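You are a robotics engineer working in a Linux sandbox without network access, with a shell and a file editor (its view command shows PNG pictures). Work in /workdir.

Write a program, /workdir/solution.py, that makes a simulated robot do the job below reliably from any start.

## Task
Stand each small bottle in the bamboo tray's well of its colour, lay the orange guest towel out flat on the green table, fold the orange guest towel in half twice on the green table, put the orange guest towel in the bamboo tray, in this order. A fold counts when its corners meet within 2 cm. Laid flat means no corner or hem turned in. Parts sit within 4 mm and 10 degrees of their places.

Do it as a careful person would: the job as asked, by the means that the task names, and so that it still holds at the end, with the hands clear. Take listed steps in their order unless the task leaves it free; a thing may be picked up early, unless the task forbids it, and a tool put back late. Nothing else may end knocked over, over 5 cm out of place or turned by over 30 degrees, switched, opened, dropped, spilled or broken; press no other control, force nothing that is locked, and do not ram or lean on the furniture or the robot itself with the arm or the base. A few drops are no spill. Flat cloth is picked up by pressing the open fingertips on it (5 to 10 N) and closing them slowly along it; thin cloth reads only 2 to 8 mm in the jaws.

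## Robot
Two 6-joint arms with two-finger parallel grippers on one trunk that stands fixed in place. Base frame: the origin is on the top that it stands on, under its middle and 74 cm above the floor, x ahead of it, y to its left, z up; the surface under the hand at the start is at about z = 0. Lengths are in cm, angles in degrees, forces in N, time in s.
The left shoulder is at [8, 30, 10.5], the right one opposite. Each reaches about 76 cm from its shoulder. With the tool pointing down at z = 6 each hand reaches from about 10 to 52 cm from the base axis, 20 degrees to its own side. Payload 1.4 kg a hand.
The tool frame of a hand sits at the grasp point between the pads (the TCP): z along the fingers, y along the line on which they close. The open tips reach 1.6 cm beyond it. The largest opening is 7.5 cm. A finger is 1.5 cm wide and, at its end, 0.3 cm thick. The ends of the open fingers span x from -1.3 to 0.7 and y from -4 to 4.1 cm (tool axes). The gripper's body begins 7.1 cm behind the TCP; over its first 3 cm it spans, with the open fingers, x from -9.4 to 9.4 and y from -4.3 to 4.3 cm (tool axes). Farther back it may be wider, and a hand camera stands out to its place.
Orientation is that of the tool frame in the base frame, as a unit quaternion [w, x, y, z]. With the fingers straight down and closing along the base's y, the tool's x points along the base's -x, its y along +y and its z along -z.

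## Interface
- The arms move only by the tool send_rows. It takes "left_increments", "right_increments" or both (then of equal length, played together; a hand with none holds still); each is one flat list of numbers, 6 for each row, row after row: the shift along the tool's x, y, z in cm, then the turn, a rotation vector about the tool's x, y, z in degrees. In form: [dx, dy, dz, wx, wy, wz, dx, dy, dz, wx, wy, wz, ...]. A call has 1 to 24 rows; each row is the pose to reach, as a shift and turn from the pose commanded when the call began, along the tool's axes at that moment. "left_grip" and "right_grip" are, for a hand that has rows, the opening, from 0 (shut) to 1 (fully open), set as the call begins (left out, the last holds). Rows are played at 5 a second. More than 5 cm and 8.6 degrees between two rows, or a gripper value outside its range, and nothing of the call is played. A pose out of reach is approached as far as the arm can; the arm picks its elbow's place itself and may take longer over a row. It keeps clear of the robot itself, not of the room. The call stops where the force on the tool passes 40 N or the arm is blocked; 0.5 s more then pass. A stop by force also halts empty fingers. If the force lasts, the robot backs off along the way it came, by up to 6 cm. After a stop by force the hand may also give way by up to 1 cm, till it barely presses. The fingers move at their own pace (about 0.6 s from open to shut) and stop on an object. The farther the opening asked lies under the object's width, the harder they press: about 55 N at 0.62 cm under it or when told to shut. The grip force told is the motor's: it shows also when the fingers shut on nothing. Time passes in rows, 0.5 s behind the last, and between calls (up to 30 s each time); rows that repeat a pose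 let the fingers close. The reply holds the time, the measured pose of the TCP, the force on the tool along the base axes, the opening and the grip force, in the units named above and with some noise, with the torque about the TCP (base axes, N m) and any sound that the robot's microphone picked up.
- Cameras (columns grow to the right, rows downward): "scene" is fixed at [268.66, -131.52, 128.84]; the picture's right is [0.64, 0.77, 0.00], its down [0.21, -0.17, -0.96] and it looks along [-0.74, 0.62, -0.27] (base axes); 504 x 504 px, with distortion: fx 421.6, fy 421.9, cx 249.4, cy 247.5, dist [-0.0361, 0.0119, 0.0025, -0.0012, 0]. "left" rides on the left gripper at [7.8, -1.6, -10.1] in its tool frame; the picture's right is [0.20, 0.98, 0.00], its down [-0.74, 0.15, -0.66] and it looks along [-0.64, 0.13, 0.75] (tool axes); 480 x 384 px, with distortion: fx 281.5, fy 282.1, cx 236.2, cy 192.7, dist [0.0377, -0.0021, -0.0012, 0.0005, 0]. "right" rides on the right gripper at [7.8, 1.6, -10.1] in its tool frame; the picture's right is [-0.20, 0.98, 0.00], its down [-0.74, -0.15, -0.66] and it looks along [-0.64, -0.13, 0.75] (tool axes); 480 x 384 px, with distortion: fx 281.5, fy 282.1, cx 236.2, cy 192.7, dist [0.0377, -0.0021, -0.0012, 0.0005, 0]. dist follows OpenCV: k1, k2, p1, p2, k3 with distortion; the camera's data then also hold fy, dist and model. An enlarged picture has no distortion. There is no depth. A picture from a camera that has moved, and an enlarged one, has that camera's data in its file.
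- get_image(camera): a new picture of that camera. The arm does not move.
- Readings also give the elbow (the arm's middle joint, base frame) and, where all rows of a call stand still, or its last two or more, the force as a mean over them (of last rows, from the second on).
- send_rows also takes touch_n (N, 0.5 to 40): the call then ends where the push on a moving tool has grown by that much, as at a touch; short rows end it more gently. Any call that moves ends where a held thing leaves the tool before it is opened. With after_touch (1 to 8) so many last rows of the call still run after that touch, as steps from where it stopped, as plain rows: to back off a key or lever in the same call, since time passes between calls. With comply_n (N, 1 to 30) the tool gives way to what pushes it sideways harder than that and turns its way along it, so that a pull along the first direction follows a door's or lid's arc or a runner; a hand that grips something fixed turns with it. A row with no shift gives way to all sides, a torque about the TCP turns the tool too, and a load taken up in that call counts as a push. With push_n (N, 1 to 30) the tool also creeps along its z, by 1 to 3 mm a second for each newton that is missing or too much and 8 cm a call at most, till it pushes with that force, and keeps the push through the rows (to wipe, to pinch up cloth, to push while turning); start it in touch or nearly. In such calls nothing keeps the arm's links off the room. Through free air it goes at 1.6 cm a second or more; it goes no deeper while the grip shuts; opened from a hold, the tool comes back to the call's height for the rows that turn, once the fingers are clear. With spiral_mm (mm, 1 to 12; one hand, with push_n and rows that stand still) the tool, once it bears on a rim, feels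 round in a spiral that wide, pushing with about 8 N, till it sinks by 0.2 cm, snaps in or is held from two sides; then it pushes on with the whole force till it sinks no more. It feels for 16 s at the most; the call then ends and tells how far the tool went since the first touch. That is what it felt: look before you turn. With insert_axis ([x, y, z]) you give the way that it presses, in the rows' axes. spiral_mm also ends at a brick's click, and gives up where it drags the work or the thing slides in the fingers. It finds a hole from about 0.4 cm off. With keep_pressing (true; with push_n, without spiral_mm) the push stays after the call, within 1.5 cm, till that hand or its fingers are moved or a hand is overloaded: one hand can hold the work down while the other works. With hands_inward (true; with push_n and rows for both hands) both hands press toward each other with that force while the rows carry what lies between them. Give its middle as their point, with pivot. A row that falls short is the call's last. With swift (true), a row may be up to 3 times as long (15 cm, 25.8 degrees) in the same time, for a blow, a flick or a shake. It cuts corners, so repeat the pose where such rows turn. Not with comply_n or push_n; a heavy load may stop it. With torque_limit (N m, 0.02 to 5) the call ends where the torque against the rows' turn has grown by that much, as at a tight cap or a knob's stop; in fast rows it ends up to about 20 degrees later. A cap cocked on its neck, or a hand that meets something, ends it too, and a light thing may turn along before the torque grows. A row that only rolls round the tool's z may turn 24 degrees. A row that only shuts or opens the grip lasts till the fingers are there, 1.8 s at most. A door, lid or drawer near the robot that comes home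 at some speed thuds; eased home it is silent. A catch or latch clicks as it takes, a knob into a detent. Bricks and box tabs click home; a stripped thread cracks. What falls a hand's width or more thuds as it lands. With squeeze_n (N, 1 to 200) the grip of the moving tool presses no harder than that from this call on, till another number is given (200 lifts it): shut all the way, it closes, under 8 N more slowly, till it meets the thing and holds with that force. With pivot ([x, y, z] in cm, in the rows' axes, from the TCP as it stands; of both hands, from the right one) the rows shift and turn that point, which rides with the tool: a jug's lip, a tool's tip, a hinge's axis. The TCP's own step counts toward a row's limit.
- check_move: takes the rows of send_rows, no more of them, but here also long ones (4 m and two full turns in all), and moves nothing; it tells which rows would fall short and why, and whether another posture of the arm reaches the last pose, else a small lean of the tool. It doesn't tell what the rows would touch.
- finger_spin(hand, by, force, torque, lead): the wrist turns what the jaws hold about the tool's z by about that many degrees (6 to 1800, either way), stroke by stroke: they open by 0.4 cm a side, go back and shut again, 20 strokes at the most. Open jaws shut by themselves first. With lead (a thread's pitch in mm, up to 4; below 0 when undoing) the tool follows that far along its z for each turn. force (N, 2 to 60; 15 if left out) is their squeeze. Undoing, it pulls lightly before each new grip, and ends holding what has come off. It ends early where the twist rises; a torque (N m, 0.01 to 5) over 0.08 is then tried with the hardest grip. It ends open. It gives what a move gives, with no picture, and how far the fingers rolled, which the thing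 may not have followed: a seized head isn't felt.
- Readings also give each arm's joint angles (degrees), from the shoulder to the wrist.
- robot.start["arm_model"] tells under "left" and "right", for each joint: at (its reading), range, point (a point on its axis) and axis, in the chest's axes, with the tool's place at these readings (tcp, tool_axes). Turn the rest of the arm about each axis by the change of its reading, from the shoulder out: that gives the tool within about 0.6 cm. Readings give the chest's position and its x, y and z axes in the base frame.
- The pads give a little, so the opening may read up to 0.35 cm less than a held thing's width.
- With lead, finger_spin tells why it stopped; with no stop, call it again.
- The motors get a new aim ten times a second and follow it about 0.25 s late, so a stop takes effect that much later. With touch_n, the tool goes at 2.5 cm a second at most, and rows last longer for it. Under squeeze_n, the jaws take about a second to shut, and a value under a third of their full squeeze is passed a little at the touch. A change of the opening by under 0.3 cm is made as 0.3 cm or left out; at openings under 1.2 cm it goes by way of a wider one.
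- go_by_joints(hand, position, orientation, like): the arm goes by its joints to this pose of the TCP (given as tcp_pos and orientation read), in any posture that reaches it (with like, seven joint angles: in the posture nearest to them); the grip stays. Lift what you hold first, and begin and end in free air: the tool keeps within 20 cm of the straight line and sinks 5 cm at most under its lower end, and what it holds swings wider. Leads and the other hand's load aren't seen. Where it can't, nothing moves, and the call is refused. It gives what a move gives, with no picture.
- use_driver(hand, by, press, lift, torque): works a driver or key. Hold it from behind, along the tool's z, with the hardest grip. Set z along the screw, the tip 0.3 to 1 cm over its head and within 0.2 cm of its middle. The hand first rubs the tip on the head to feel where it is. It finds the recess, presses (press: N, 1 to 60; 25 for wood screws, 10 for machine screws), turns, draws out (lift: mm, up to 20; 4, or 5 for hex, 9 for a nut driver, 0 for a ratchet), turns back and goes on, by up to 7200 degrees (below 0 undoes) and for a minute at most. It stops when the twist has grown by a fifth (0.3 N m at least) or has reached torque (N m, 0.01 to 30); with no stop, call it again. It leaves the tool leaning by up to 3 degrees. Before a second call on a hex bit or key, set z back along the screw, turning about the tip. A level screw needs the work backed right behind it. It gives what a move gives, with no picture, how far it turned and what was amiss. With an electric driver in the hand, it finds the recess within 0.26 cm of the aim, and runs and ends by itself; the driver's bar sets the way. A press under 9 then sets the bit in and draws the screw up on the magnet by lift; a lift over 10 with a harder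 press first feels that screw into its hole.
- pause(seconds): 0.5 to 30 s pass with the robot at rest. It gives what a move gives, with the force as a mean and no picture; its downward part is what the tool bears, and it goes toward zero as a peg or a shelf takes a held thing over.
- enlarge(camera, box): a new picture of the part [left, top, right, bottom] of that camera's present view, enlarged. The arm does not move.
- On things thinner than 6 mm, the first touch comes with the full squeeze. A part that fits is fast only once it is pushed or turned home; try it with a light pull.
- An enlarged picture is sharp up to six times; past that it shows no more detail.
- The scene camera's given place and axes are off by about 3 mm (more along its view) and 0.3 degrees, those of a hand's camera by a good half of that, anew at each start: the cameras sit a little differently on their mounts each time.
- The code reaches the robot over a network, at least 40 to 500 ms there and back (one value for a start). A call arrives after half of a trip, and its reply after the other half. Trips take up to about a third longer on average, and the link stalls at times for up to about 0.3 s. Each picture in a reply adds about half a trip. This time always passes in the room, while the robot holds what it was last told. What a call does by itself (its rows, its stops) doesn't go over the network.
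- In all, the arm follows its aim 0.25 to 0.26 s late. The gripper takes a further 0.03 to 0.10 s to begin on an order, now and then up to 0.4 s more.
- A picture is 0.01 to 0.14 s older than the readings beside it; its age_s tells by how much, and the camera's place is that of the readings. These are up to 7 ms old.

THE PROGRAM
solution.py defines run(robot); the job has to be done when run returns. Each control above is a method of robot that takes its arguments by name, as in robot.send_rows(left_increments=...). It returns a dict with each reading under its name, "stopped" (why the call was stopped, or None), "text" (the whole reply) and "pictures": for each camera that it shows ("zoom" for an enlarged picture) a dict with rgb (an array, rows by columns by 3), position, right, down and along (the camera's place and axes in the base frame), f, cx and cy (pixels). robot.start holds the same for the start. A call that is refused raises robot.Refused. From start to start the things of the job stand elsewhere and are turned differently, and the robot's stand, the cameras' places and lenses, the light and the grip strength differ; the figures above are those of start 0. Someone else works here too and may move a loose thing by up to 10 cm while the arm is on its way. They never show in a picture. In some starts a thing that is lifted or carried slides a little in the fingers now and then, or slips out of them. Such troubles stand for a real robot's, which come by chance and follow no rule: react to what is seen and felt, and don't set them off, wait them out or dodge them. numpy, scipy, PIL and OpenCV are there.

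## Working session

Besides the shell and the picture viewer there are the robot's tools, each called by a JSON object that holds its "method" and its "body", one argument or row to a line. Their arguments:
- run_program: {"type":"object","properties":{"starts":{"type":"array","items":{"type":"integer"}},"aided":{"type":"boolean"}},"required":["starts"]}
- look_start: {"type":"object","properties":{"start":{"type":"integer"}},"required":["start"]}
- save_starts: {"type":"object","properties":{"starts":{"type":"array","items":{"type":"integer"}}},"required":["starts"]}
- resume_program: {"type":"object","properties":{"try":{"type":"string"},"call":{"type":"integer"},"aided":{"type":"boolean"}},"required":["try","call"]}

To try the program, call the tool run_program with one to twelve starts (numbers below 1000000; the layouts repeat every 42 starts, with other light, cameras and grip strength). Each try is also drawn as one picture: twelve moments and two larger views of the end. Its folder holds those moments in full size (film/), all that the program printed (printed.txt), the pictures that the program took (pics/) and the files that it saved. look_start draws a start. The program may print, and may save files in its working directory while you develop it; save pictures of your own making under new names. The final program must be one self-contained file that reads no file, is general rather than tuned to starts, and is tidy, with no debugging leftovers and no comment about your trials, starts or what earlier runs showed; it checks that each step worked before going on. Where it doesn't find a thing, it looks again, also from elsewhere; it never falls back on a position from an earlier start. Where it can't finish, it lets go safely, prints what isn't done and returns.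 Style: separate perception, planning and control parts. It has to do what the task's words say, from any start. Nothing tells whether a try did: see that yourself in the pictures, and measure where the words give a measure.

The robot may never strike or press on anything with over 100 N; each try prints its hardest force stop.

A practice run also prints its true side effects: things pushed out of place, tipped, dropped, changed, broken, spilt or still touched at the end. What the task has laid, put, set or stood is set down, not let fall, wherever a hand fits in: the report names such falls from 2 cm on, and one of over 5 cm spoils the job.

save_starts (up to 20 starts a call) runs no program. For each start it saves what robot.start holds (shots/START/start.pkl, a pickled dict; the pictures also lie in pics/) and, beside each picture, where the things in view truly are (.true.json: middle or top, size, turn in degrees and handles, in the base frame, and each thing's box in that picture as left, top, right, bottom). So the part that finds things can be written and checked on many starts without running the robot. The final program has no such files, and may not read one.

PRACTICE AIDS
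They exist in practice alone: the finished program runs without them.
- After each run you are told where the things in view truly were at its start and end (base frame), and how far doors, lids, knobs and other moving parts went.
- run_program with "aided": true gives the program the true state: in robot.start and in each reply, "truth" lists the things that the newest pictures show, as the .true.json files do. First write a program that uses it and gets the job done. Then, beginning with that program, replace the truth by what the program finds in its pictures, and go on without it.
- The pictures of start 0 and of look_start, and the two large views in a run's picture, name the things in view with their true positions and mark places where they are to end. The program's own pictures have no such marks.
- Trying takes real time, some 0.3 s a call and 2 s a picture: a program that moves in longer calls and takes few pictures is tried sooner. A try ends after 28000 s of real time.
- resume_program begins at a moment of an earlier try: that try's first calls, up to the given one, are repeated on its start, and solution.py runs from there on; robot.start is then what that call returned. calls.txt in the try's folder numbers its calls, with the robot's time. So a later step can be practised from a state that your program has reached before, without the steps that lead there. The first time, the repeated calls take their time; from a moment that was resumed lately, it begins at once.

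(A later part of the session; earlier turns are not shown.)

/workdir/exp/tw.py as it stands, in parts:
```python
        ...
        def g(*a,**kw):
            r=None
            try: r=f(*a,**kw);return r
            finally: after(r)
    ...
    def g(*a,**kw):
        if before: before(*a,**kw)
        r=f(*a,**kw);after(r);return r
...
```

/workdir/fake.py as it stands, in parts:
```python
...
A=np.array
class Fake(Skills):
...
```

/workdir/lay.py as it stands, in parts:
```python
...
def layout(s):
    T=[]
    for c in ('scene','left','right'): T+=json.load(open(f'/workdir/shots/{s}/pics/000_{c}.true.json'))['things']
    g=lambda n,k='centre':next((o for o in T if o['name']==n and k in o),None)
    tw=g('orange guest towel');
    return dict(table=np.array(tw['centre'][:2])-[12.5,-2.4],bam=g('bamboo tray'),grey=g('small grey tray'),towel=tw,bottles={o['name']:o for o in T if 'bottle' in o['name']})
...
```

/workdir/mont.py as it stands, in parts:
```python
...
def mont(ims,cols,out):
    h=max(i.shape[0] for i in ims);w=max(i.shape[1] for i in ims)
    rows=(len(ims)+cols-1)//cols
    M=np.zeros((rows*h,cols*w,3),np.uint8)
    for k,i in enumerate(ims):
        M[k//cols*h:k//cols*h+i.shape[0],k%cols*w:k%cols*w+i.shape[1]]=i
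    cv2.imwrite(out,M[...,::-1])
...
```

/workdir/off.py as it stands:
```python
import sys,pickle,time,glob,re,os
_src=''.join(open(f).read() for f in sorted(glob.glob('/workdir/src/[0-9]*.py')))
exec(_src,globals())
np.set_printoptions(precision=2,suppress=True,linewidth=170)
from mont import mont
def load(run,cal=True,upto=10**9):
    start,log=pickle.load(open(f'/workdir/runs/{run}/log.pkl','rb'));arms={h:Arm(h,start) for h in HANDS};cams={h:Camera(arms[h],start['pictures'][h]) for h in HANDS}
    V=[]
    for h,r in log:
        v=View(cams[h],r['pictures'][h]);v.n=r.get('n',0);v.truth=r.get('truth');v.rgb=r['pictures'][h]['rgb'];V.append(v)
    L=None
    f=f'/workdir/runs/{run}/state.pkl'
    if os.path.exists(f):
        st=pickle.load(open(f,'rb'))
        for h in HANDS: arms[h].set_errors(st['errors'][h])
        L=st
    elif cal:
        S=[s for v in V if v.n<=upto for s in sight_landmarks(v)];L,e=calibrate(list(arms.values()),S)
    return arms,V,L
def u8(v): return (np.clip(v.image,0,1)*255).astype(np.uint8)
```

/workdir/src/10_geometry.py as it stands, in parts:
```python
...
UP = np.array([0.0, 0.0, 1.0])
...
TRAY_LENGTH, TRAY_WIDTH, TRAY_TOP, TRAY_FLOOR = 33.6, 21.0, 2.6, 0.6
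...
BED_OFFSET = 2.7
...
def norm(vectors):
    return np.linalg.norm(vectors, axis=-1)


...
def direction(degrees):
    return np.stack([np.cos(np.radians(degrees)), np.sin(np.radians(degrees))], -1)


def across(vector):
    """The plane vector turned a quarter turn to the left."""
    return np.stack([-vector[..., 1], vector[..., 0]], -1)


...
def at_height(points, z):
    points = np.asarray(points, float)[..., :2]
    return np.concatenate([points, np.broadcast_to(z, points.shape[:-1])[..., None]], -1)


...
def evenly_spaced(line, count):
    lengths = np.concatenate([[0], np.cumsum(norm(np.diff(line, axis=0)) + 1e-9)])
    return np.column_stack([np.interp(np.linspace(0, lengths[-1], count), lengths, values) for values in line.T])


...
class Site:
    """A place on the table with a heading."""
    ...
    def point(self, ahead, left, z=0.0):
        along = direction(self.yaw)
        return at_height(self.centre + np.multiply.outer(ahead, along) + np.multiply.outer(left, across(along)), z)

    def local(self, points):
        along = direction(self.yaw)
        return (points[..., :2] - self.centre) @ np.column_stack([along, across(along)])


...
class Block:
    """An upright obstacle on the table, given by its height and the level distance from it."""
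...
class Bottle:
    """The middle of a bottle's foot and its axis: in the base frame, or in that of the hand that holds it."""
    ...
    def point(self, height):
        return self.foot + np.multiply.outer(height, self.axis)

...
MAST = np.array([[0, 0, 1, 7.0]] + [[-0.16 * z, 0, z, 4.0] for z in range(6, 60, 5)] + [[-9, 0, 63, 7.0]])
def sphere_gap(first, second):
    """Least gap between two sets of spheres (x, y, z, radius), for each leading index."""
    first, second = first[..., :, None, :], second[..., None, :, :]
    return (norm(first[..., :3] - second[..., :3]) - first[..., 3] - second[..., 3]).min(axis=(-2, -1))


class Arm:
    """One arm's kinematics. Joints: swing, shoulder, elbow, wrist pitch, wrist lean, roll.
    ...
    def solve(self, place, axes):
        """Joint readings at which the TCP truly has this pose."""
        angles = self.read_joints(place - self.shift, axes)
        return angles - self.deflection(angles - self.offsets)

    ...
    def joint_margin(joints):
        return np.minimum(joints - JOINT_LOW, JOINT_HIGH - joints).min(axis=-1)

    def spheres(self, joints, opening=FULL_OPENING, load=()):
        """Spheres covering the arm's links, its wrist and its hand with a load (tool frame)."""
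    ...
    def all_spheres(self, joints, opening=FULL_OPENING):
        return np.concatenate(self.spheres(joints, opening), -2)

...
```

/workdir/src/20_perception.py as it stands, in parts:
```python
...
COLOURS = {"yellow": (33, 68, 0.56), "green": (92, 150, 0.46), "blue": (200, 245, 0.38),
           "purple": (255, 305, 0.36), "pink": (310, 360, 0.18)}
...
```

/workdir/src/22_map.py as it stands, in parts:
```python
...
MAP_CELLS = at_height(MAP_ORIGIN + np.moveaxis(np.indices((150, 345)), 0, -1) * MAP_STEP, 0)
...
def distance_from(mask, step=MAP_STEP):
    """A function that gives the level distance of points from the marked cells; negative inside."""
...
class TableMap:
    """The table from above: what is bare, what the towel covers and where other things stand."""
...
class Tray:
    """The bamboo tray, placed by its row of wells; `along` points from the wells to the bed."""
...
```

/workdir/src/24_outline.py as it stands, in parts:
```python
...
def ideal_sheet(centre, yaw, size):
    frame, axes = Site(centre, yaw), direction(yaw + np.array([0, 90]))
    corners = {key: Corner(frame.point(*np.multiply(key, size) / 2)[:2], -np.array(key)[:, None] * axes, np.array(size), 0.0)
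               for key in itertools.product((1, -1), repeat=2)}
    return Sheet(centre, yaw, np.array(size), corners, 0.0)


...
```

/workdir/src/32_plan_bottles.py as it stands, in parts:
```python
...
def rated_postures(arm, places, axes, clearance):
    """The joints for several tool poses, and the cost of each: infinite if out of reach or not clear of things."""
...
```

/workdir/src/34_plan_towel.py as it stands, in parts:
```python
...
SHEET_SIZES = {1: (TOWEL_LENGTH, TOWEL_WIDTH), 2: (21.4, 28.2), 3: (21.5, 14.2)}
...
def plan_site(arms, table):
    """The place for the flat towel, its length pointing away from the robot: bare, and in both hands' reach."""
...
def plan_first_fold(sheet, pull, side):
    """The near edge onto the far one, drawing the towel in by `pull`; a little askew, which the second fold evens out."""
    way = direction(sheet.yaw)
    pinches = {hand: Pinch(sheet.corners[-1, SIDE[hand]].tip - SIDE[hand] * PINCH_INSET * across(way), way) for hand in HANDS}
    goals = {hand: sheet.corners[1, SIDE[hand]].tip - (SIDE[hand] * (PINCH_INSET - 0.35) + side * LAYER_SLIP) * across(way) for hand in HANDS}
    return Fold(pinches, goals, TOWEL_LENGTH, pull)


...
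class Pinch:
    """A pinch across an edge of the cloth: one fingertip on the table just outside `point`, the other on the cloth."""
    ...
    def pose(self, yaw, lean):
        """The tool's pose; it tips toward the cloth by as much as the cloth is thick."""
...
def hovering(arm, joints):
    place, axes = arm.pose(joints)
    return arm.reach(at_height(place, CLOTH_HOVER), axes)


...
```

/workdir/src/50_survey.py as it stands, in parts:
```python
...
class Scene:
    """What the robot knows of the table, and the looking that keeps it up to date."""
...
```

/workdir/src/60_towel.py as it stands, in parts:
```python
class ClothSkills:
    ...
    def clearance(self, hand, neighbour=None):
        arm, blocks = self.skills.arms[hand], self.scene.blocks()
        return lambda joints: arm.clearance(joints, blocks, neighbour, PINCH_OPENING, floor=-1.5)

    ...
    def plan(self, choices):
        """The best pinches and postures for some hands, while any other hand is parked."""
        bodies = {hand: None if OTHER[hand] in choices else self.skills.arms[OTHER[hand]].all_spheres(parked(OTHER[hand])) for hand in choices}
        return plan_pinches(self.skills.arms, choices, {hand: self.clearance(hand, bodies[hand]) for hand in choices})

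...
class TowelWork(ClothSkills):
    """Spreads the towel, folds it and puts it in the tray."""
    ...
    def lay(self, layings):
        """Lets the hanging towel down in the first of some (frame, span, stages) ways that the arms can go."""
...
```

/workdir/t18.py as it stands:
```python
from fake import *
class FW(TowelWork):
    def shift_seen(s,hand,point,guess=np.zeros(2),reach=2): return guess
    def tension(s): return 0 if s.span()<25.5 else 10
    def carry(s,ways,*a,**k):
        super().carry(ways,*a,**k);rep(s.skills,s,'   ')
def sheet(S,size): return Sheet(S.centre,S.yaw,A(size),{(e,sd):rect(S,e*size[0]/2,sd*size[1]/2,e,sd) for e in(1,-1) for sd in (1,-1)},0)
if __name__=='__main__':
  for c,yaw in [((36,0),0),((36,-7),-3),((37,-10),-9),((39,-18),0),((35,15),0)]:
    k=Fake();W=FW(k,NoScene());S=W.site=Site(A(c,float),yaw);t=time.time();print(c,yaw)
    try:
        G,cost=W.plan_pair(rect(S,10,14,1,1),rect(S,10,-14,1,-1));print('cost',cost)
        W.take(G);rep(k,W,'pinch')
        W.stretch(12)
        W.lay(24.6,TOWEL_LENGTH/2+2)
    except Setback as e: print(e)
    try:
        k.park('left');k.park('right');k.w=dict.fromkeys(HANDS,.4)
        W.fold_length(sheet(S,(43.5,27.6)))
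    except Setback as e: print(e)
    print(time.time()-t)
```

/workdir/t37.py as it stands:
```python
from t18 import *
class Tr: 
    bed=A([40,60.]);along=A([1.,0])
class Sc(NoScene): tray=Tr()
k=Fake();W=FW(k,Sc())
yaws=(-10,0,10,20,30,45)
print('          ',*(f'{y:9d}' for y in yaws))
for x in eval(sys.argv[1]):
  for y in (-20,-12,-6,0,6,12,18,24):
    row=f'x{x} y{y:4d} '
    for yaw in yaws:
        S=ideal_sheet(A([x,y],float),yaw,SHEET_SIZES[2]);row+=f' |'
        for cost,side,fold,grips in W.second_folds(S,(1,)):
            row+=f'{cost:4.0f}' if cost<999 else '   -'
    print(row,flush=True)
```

```bash
cd /workdir && pkill -f t37.py; cat src/50_survey.py; python3 -c "
from lay import *
print(layout(0)['grey'])"
```

```text
# ======================================================================================
# The job
# ======================================================================================


def persist(step, attempts, recover=None):
    """Runs a step until it works out, with a recovery before each new attempt."""
    for attempt in range(attempts):
        try:
            if attempt and recover:
                recover()
            return step()
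        except Setback as setback:
            if attempt == attempts - 1:
                raise
            print(f"Trying again: {setback}.")


class Scene:
    """What the robot knows of the table, and the looking that keeps it up to date."""

    def __init__(self, skills):
        self.skills = skills
        self.table = self.tray = None
        self.bottles = {}

    def blocks(self, without=None):
        bottles = [bottle.block() for colour, bottle in self.bottles.items() if colour != without]
        clutter = self.table.clutter
        if without is not None and not self.bottles[without].stands:
            clutter = clutter.without(self.bottles[without].block(), 5.5)
        return [clutter, self.tray.block] + bottles

    def is_seated(self, colour):
        bottle = self.bottles[colour]
        return bottle.stands and norm(bottle.foot - at_height(self.tray.wells[colour], TRAY_FLOOR)) < 0.9

    def cover(self, hand, cells, most, distances=(35, 60)):
        """Views by one hand that together show as many of these points as they can."""
        joints, shown, fineness = self.skills.viewpoints(hand, cells, distances, 45)
        shown &= fineness > 0.3
        views = []
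        while len(views) < most and shown.sum(axis=1).max(initial=0) > len(cells) / 80:
            best = (shown.sum(axis=1) / len(cells) - joint_distance(joints, self.skills.joints(hand)) / 6000).argmax()
            views.append(self.skills.view_from(hand, joints[best]))
            shown = shown & ~shown[best]
        return views

    def scan(self):
        """Views of the whole workspace, each arm covering its own side."""
        views = []
        for hand in HANDS:
            cells = at_height(np.mgrid[6:66:4, -8:72:4].reshape(2, -1).T * [1, SIDE[hand]], 0)
            views += self.cover(hand, cells[norm(cells - self.skills.arms[hand].base) > 14], 5)
            self.skills.park(hand)
        return views

    def study(self, hand, places, count, distances, steepness):
        """Views of some points from very different postures."""
        joints, shown, _ = self.skills.viewpoints(hand, places, distances, steepness)
        if not shown.any():
            return []
        share = shown.mean(axis=1)
        postures = diverse(joints[share >= 0.8 * share.max()], count, self.skills.joints(hand))
        return [self.skills.view_from(hand, posture) for posture in postures]

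    def survey(self):
        """Finds the wells and the bottles, calibrates both arms on them and maps the table."""
        arms = list(self.skills.arms.values())
        scan = self.scan()
        sightings = [sighting for view in scan for sighting in sight_landmarks(view)]
        places = agreed_places(sightings)
        groups = [np.array([place for name, place in places.items() if name[0] == kind]) for kind in ("well", "cap")]
        if not all(len(group) for group in groups):
            raise Setback("the wells or the bottles are not to be seen")
        for hand in HANDS:
            near, far = sorted(groups, key=lambda group: -SIDE[hand] * group[:, 1].mean())
            views = self.study(hand, near, 9, (18, 40), 45) + self.study(hand, far, 2, (28, 50), 35)
            sightings += [sighting for view in views for sighting in sight_landmarks(view)]
            self.skills.park(hand)
        places, misses = calibrate(arms, sightings)
        if np.mean(misses < 3) < 0.8 or len(places) < 2 * len(COLOURS):
            raise Setback("the views of the wells and the bottles do not agree")
        self.bottles = {colour: bottle_under(places["cap", colour]) for colour in COLOURS}
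        self.tray = Tray({colour: places["well", colour] for colour in COLOURS}, scan)
        self.table = TableMap(scan)

    def sight_wells(self, views, reach):
        """Pairs of where a well was and where its ring, or the bottle in it, shows now."""
        pairs = []
        for view, (colour, well) in itertools.product(views, self.tray.wells.items()):
            seen = find_well(view, colour, well, reach, 0.45)
            if seen is None and self.is_seated(colour):
                seen = find_cap(view, colour, TRAY_FLOOR + BOTTLE_HEIGHT, well, reach + 1)
            if seen is not None:
                pairs.append((well[:2], seen[:2]))
        return np.array(pairs).reshape(-1, 2, 2)

    def find_tray(self):
        """Looks for the row of wells again; bottles that stand in it have moved with it."""
        seated = [colour for colour in COLOURS if self.is_seated(colour)]
        for spread in (5, 12):
            wells = np.array(list(self.tray.wells.values()))
            hand = nearest_hand(wells.mean(axis=0))
            around = (wells[[0, -1], None] + at_height(spread * direction(np.arange(0, 360, 90)), 0)).reshape(-1, 3)
            views = self.study(hand, np.vstack([wells, around]), 3, (22, 45), 50)
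            self.skills.park(hand)
            move = fit_plane_move(self.sight_wells(views, 13))
            if move is not None:
                self.tray = Tray({colour: at_height(move(well), TRAY_TOP) for colour, well in self.tray.wells.items()}, views)
                self.bottles.update({colour: Bottle(at_height(self.tray.wells[colour], TRAY_FLOOR), UP) for colour in seated})
                return
        raise Setback("the wells are not to be seen")

    def find_bottle(self, colour, scan):
        """Looks for a bottle where it last was, then wherever its colour shows."""
        last = self.bottles[colour].point(GRIP_HEIGHT)
        patches = [place for view in scan for place in view.patches(colour, 3.0, 25)]
        places = [last] + sorted(patches, key=lambda place: norm(place - last))
        for _ in range(4):
            if not places:
                break
            place, hand = places[0], nearest_hand(places[0])
            targets = np.vstack([plane_grid(place, 4, 4, z).reshape(-1, 3) for z in (0, BOTTLE_HEIGHT)])
            views = self.study(hand, targets, 4, (20, 36), 58)
            self.skills.park(hand)
            bottle = views and (find_standing_bottle(views, colour, place) or find_lying_bottle(views, colour, place))
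            if bottle:
                self.bottles[colour] = bottle
                return
            places = [other for other in places if norm((other - place)[:2]) > 6]
        raise Setback(f"the {colour} bottle is not to be seen")

    def review(self):
        """Maps the table anew and looks for the tray and for each bottle that is not where it was."""
        scan = self.scan()
        self.table = TableMap(scan)
        self.find_tray()
        for colour, bottle in self.bottles.items():
            caps = [find_cap(view, colour, bottle.cap[2], bottle.cap, 2.0) for view in scan if bottle.stands]
            if not self.is_seated(colour) and not any(cap is not None and norm(cap - bottle.cap) < 0.5 for cap in caps):
                self.find_bottle(colour, scan)

    def map_middle(self):
        """Maps the table between the arms anew, with second looks at what has not shown."""
        views, cells = [], at_height(np.mgrid[8:64:2, -50:51:2].reshape(2, -1).T, 0)
        cells = cells[(self.table.inside(cells) > -1) | (cells[:, 0] < 30)]
        for most in (3, 2, 1):
            for hand in HANDS:
                own = cells[cells[:, 1] * SIDE[hand] > -4]
                if len(own) > 5:
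                    views += self.cover(hand, own, most)
                    self.skills.park(hand)
            self.table = TableMap(views)
            cells = self.table.unseen[::5]
            cells = cells[(cells[:, 0] > 13) & (np.abs(cells[:, 1]) < 45) & (self.tray.side_distance(cells) > 0)]
        return views
{'name': 'small grey tray', 'centre': [41.2, -36.4, 0.7], 'size': [13.0, 19.0, 1.4], 'yaw': 73.0, 'tilt': 0, 'foot_top_z': [0.0, 1.4], 'box': [118, 335, 143, 353]}
```

```bash
cd /workdir && cat > sim.py <<'E'
"""offline scene from the true layout"""
from fake import *
import lay
def fake_scene(n):
    L=lay.layout(n);cells=MAP_CELLS[...,:2]
    def box(c,w,l,yaw):
        q=np.abs(Site(A(c[:2],float),yaw).local(cells));return (q[...,0]<w/2)&(q[...,1]<l/2)
    top=box(L['table'],69,119,0);b,g=L['bam'],L['grey']
    stuff=box(b['centre'],*b['size'][:2],b['yaw'])|box(g['centre'],*g['size'][:2],g['yaw'])|box((6,30),7,20,0)|box((6,-30),7,20,0)|(norm(cells)<7)
    T=TableMap.__new__(TableMap);T.room=distance_from(~top|stuff);T.inside=distance_from(~top);T.clutter=Block(TRAY_TOP,distance_from(top&stuff))
    al=direction(b['yaw']-90);al*=np.sign(al[0]);tr=Tray.__new__(Tray);tr.along=al;tr.centre=A(b['centre'][:2]);tr.bed=tr.centre+BED_OFFSET*al;tr.block=Block(TRAY_TOP,tr.side_distance)
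    tr.wells={c:at_height(tr.centre-14*al+across(al)*4.1*(i-2),2.6) for i,c in enumerate(COLOURS)}
    k=Fake();sc=Scene(k);sc.table,sc.tray=T,tr;sc.bottles={c:Bottle(at_height(w,.6),UP) for c,w in tr.wells.items()};sc.mask=top*1+stuff
    return k,sc
def canvas(sc,title=''):
    im=np.ascontiguousarray(A([[40,40,40],[150,175,140],[200,140,60]],np.uint8)[sc.mask][::-1,::-1][:,25:-45]);im=cv2.resize(im,None,fx=1.2,fy=1.2)
    cv2.putText(im,title,(2,12),0,.42,(255,255,255),1);return im
def px(P): P=A(P);return np.round(np.stack([(344-25-(P[...,1]+84)*2)*1.2,(149-(P[...,0]+6)*2)*1.2],-1)).astype(np.int32)
def poly(im,P,col,closed=False): cv2.polylines(im,[px(P)],closed,col,1)
def outline(S,size): return S.point(A([1,1,-1,-1])*size[0]/2,A([1,-1,-1,1])*size[1]/2)
E
cat > t38.py <<'E'
from sim import *
ims=[]
for n in range(42):
    k,sc=fake_scene(n);W=TowelWork(k,sc);S=W.site=plan_site(k.arms.values(),sc.table)
    sh=ideal_sheet(S.centre,S.yaw,SHEET_SIZES[1]);f=plan_first_fold(sh,8,1);g,c=W.plan({h:[(p,0)] for h,p in f.pinches.items()})
    im=canvas(sc,f'{n} {S.centre} {S.yaw} c{c:.0f} r{sc.table.room(evenly_spaced(outline(S,SHEET_SIZES[1])[[0,1,2,3,0]],60)).min():.1f}');poly(im,outline(S,SHEET_SIZES[1]),(255,60,0),True);ims.append(im)
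mont(ims,6,'view/m.png')
E
time python3 t38.py
```

```text
real	0m40.264s
user	0m34.412s
sys	0m5.600s
```

View /workdir/view/m.png

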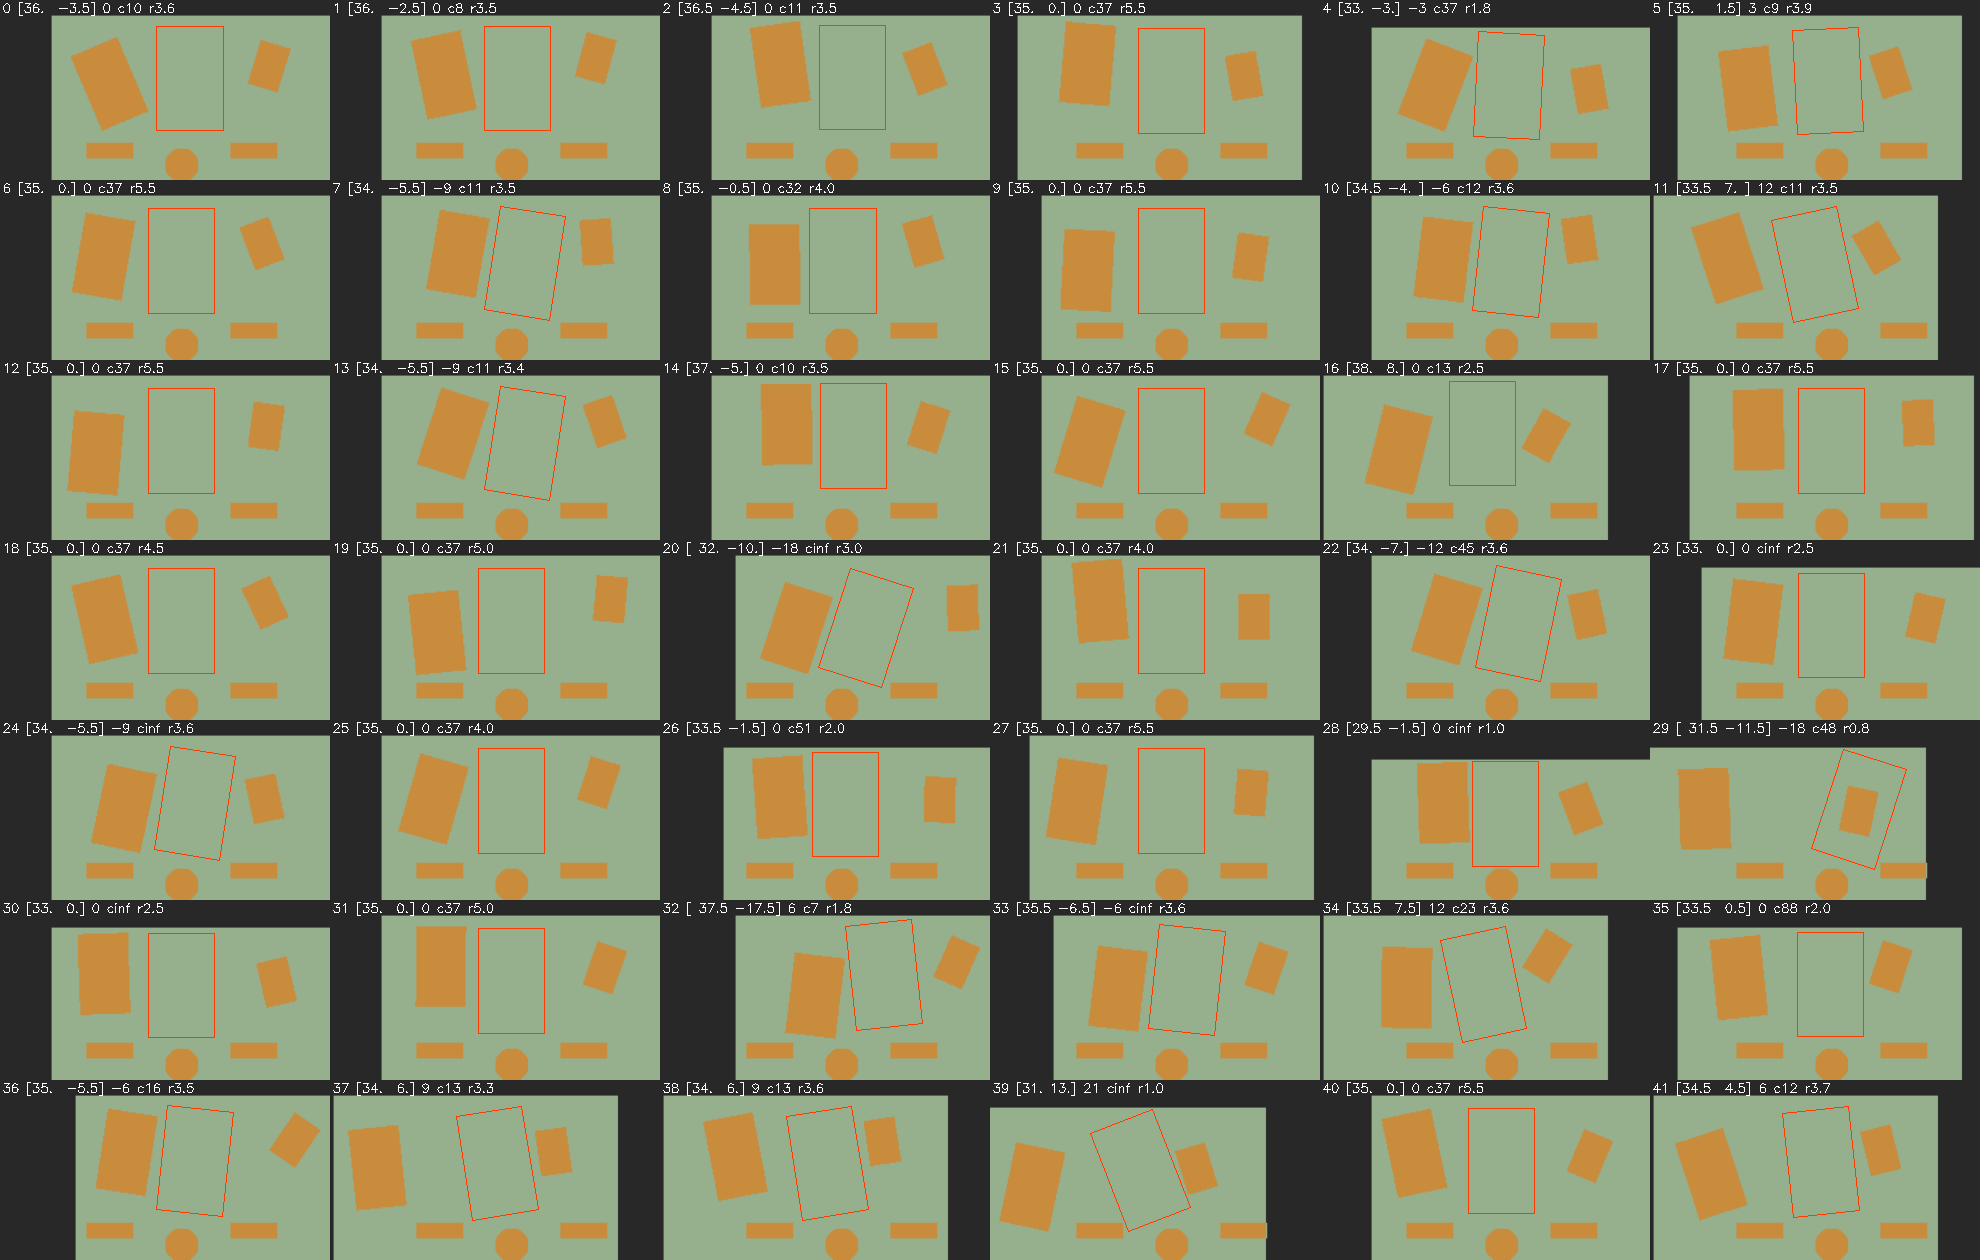

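```bash
cd /workdir && grep -n "def rated_postures" -A22 src/32_plan_bottles.py; cat > t39.py <<'E'
from sim import *
k,sc=fake_scene(23);W=TowelWork(k,sc);arm=k.arms['left']
for x in (8,11,14):
  p=Pinch(A([x,12.3]),A([1.,0]))
  for yaw in (-90,90):
    for lean in (-12,0,12,24,36):
      q=arm.solve(*p.pose(yaw,lean));l,m,h=arm.spheres(q,3.6);front=np.concatenate([m,h]);mov=np.concatenate([l[5:],front]);qh=hovering(arm,q)
      mir=lambda s:s*[1,-1,1,1]
      a=arm.all_spheres(q,3.6)[7:];b=arm.all_spheres(qh,3.6)[7:]
      print(x,yaw,lean,q.round(),'m%.0f'%Arm.joint_margin(q),'self %.1f %.1f mast %.1f other %.1f hover %.1f'%(sphere_gap(h,l),sphere_gap(m,l[:9]),sphere_gap(mov,MAST),sphere_gap(a,mir(a))-1,sphere_gap(b,mir(b))-1),rated_postures(arm,*p.pose(A([yaw]),A([lean])),W.clearance('left'))[1])
E
python3 t39.py
```

```text
22:def rated_postures(arm, places, axes, clearance):
23-    """The joints for several tool poses, and the cost of each: infinite if out of reach or not clear of things."""
24-    joints = arm.solve(places, axes)
25-    hover = arm.reach(at_height(places, HOVER), axes)
26-    margins = np.minimum(arm.joint_margin(joints), arm.joint_margin(arm.solve(places + UP, axes)))
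27-    gaps = np.minimum(clearance(joints), clearance(hover))
28-    costs = np.abs(joints[:, 5]) / 20 + 30 * np.maximum(1.5 - gaps, 0) + np.maximum(10 - margins, 0) / 2
29-    costs += np.maximum(LOADED_SHOULDER - hover[:, 1], 0)
30-    costs[(margins < 2) | (gaps < 0.1) | (arm.joint_margin(hover) < 1.5)] = np.inf
31-    return joints, costs
32-
33-
34-def best_posture(arm, places, axes, clearance, extra_costs):
35-    joints, costs = rated_postures(arm, places, axes, clearance)
36-    if costs.min() == np.inf:
37-        raise Setback(f"the {arm.hand} hand can't get there")
38-    return joints[(costs + extra_costs).argmin()]
39-
40-
41-def plan_bottle_grip(arm, bottle, clearance):
42-    """The posture to grip a bottle in; at one that lies, the fingers lean toward its foot if they can."""
43-    if bottle.stands:
44-        yaws, leans = np.mgrid[-180:180:10, 0:40:5].reshape(2, -1)
8 -90 -12 [-85.   7. 127.  57.   4.  -4.] m31 self 2.9 15.5 mast 0.3 other -4.7 hover -4.7 [35.8]
8 -90 0 [-85.  -6. 136.  49.   3.  -5.] m39 self 0.6 13.5 mast 1.7 other -4.9 hover -4.9 [28.67]
8 -90 12 [-84. -20. 146.  41.   2.  -7.] m29 self -1.5 9.9 mast 3.4 other 3.1 hover 3.1 [inf]
8 -90 24 [-82. -35. 155.  35.  -0.  -9.] m20 self -1.9 6.1 mast 5.2 other 11.8 hover 11.8 [inf]
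8 -90 36 [-79. -52. 164.  31.  -4. -11.] m11 self -3.6 2.3 mast 6.9 other 16.5 hover 16.5 [inf]
8 90 -12 [-78. -43. 160.  50.   1. 168.] m-50 self -2.6 2.7 mast 6.7 other 8.1 hover 20.3 [inf]
8 90 0 [-82. -27. 151.  55.   3. 172.] m-54 self -0.4 6.6 mast 6.1 other 3.0 hover 3.0 [inf]
8 90 12 [-84. -13. 141.  63.   4. 174.] m-56 self 1.7 10.4 mast 4.4 other -1.4 hover -1.4 [inf]
8 90 24 [-85.   0. 131.  71.   5. 176.] m-58 self 2.8 13.1 mast 3.0 other -5.0 hover 18.2 [inf]
8 90 36 [-85.  13. 122.  80.   5. 178.] m-60 self 2.8 14.8 mast 2.0 other -8.3 hover 17.6 [inf]
11 -90 -12 [-79.   8. 126.  57.   5. -10.] m31 self 2.9 15.8 mast 2.8 other -4.9 hover -4.9 [2.34]
11 -90 0 [-77.  -5. 135.  48.   3. -13.] m40 self 1.3 13.8 mast 4.0 other -4.7 hover -4.7 [7.98]
11 -90 12 [-75. -18. 145.  40.  -0. -16.] m30 self -0.6 10.4 mast 5.3 other 3.5 hover 3.5 [inf]
11 -90 24 [-70. -32. 154.  34.  -5. -19.] m21 self -0.9 6.7 mast 6.9 other 12.3 hover 12.3 [inf]
11 -90 36 [-64. -47. 163.  30. -13. -23.] m12 self -2.1 3.0 mast 8.4 other 16.5 hover 16.5 [inf]
11 90 -12 [-63. -39. 159.  47.  -3. 153.] m-35 self -1.2 3.4 mast 8.4 other 8.1 hover 20.4 [inf]
11 90 0 [-70. -25. 150.  54.   3. 160.] m-42 self 0.6 7.1 mast 8.0 other 3.0 hover 19.7 [inf]
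11 90 12 [-74. -12. 140.  62.   6. 165.] m-47 self 2.5 10.9 mast 6.8 other -1.4 hover -1.4 [inf]
11 90 24 [-77.   1. 131.  71.   8. 169.] m-51 self 2.8 13.4 mast 5.6 other -5.0 hover -5.0 [inf]
11 90 36 [-79.  14. 121.  80.   9. 173.] m-55 self 2.7 15.0 mast 4.8 other -8.0 hover 17.3 [inf]
14 -90 -12 [-72.   9. 124.  56.   7. -17.] m32 self 2.9 16.3 mast 5.6 other -5.2 hover -5.2 [2.66]
14 -90 0 [-70.  -3. 134.  48.   3. -20.] m40 self 2.7 14.4 mast 6.5 other -4.2 hover -4.2 [1.21]
14 -90 12 [-66. -15. 143.  40.  -2. -24.] m32 self 1.2 11.2 mast 7.6 other 4.2 hover 4.2 [9.74]
14 -90 24 [-60. -28. 152.  33.  -9. -29.] m23 self 0.9 7.7 mast 8.9 other 12.3 hover 12.3 [25.97]
14 -90 36 [-52. -40. 161.  27. -19. -34.] m14 self 0.3 4.3 mast 10.3 other 16.5 hover 16.5 [53.92]
14 90 -12 [-51. -33. 157.  44.  -5. 141.] m-23 self 1.1 4.6 mast 10.3 other 8.1 hover 20.6 [inf]
14 90 0 [-60. -22. 148.  52.   3. 150.] m-32 self 2.4 8.2 mast 9.8 other 3.0 hover 19.8 [inf]
14 90 12 [-66. -10. 138.  60.   8. 157.] m-39 self 2.9 11.7 mast 9.1 other -1.4 hover -1.4 [inf]
14 90 24 [-70.   3. 129.  70.  11. 162.] m-44 self 2.8 13.9 mast 8.4 other -5.0 hover -5.0 [inf]
14 90 36 [-72.  15. 119.  80.  13. 167.] m-49 self 2.7 15.0 mast 7.7 other -7.8 hover -7.8 [inf]
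```

```bash
cd /workdir && cat > t39.py <<'E'
from sim import *
k,sc=fake_scene(23);W=TowelWork(k,sc);arm=k.arms['left']
for x in (8,10,12,14):
  row=''
  for tw in (20,0,-15,-30,-45):
    p=Pinch(A([x,12.3+1.5*min(-tw/45,1)]),direction(tw));best=(-99,)
    for yaw in (-90,90):
      for lean in range(-20,40,2):
        q=arm.solve(*p.pose(yaw+tw,lean));qh=hovering(arm,q)
        if Arm.joint_margin(q)<3: continue
        mir=lambda s:s*[1,-1,1,1]
        a=arm.all_spheres(q,3.6)[7:];b=arm.all_spheres(qh,3.6)[7:];cl=W.clearance('left')
        g=min(cl(q),cl(qh),sphere_gap(a,mir(a))-1,sphere_gap(b,mir(b))-1);best=max(best,(g,yaw,lean))
    row+=' | tw%d %.1f y%d l%d'%(tw,*best)
  print(x,row)
print('far')
for x in (50,53,56,58):
  for y in (4,12.3,20):
    row=''
    for tw in (0,15,30,45):
      g,c=W.plan({'left':[(Pinch(A([x,y]),-direction(tw)),0)]});row+=' %.0f'%c
    print(x,y,row,end=' |')
  print()
E
python3 t39.py
```

```text
8  | tw20 0.6 y-90 l12 | tw0 -0.9 y-90 l8 | tw-15 -0.4 y-90 l6 | tw-30 1.4 y-90 l26 | tw-45 1.5 y-90 l16
10  | tw20 0.4 y-90 l10 | tw0 -0.5 y-90 l8 | tw-15 0.5 y-90 l28 | tw-30 1.5 y-90 l18 | tw-45 1.5 y-90 l14
12  | tw20 0.5 y-90 l10 | tw0 0.4 y-90 l8 | tw-15 1.5 y-90 l20 | tw-30 1.5 y-90 l12 | tw-45 1.5 y90 l12
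14  | tw20 1.0 y-90 l10 | tw0 1.4 y-90 l10 | tw-15 1.5 y-90 l12 | tw-30 1.5 y-90 l6 | tw-45 1.5 y90 l16
far
50 4  7 6 5 4 |50 12.3  4 4 3 3 |50 20  48 inf inf inf |
53 4  10 8 6 5 |53 12.3  7 6 5 4 |53 20  inf 45 23 3 |
56 4  inf 10 7 6 |56 12.3  17 8 7 5 |56 20  12 8 6 5 |
58 4  inf inf 9 7 |58 12.3  inf 15 8 6 |58 20  inf 10 7 6 |
```

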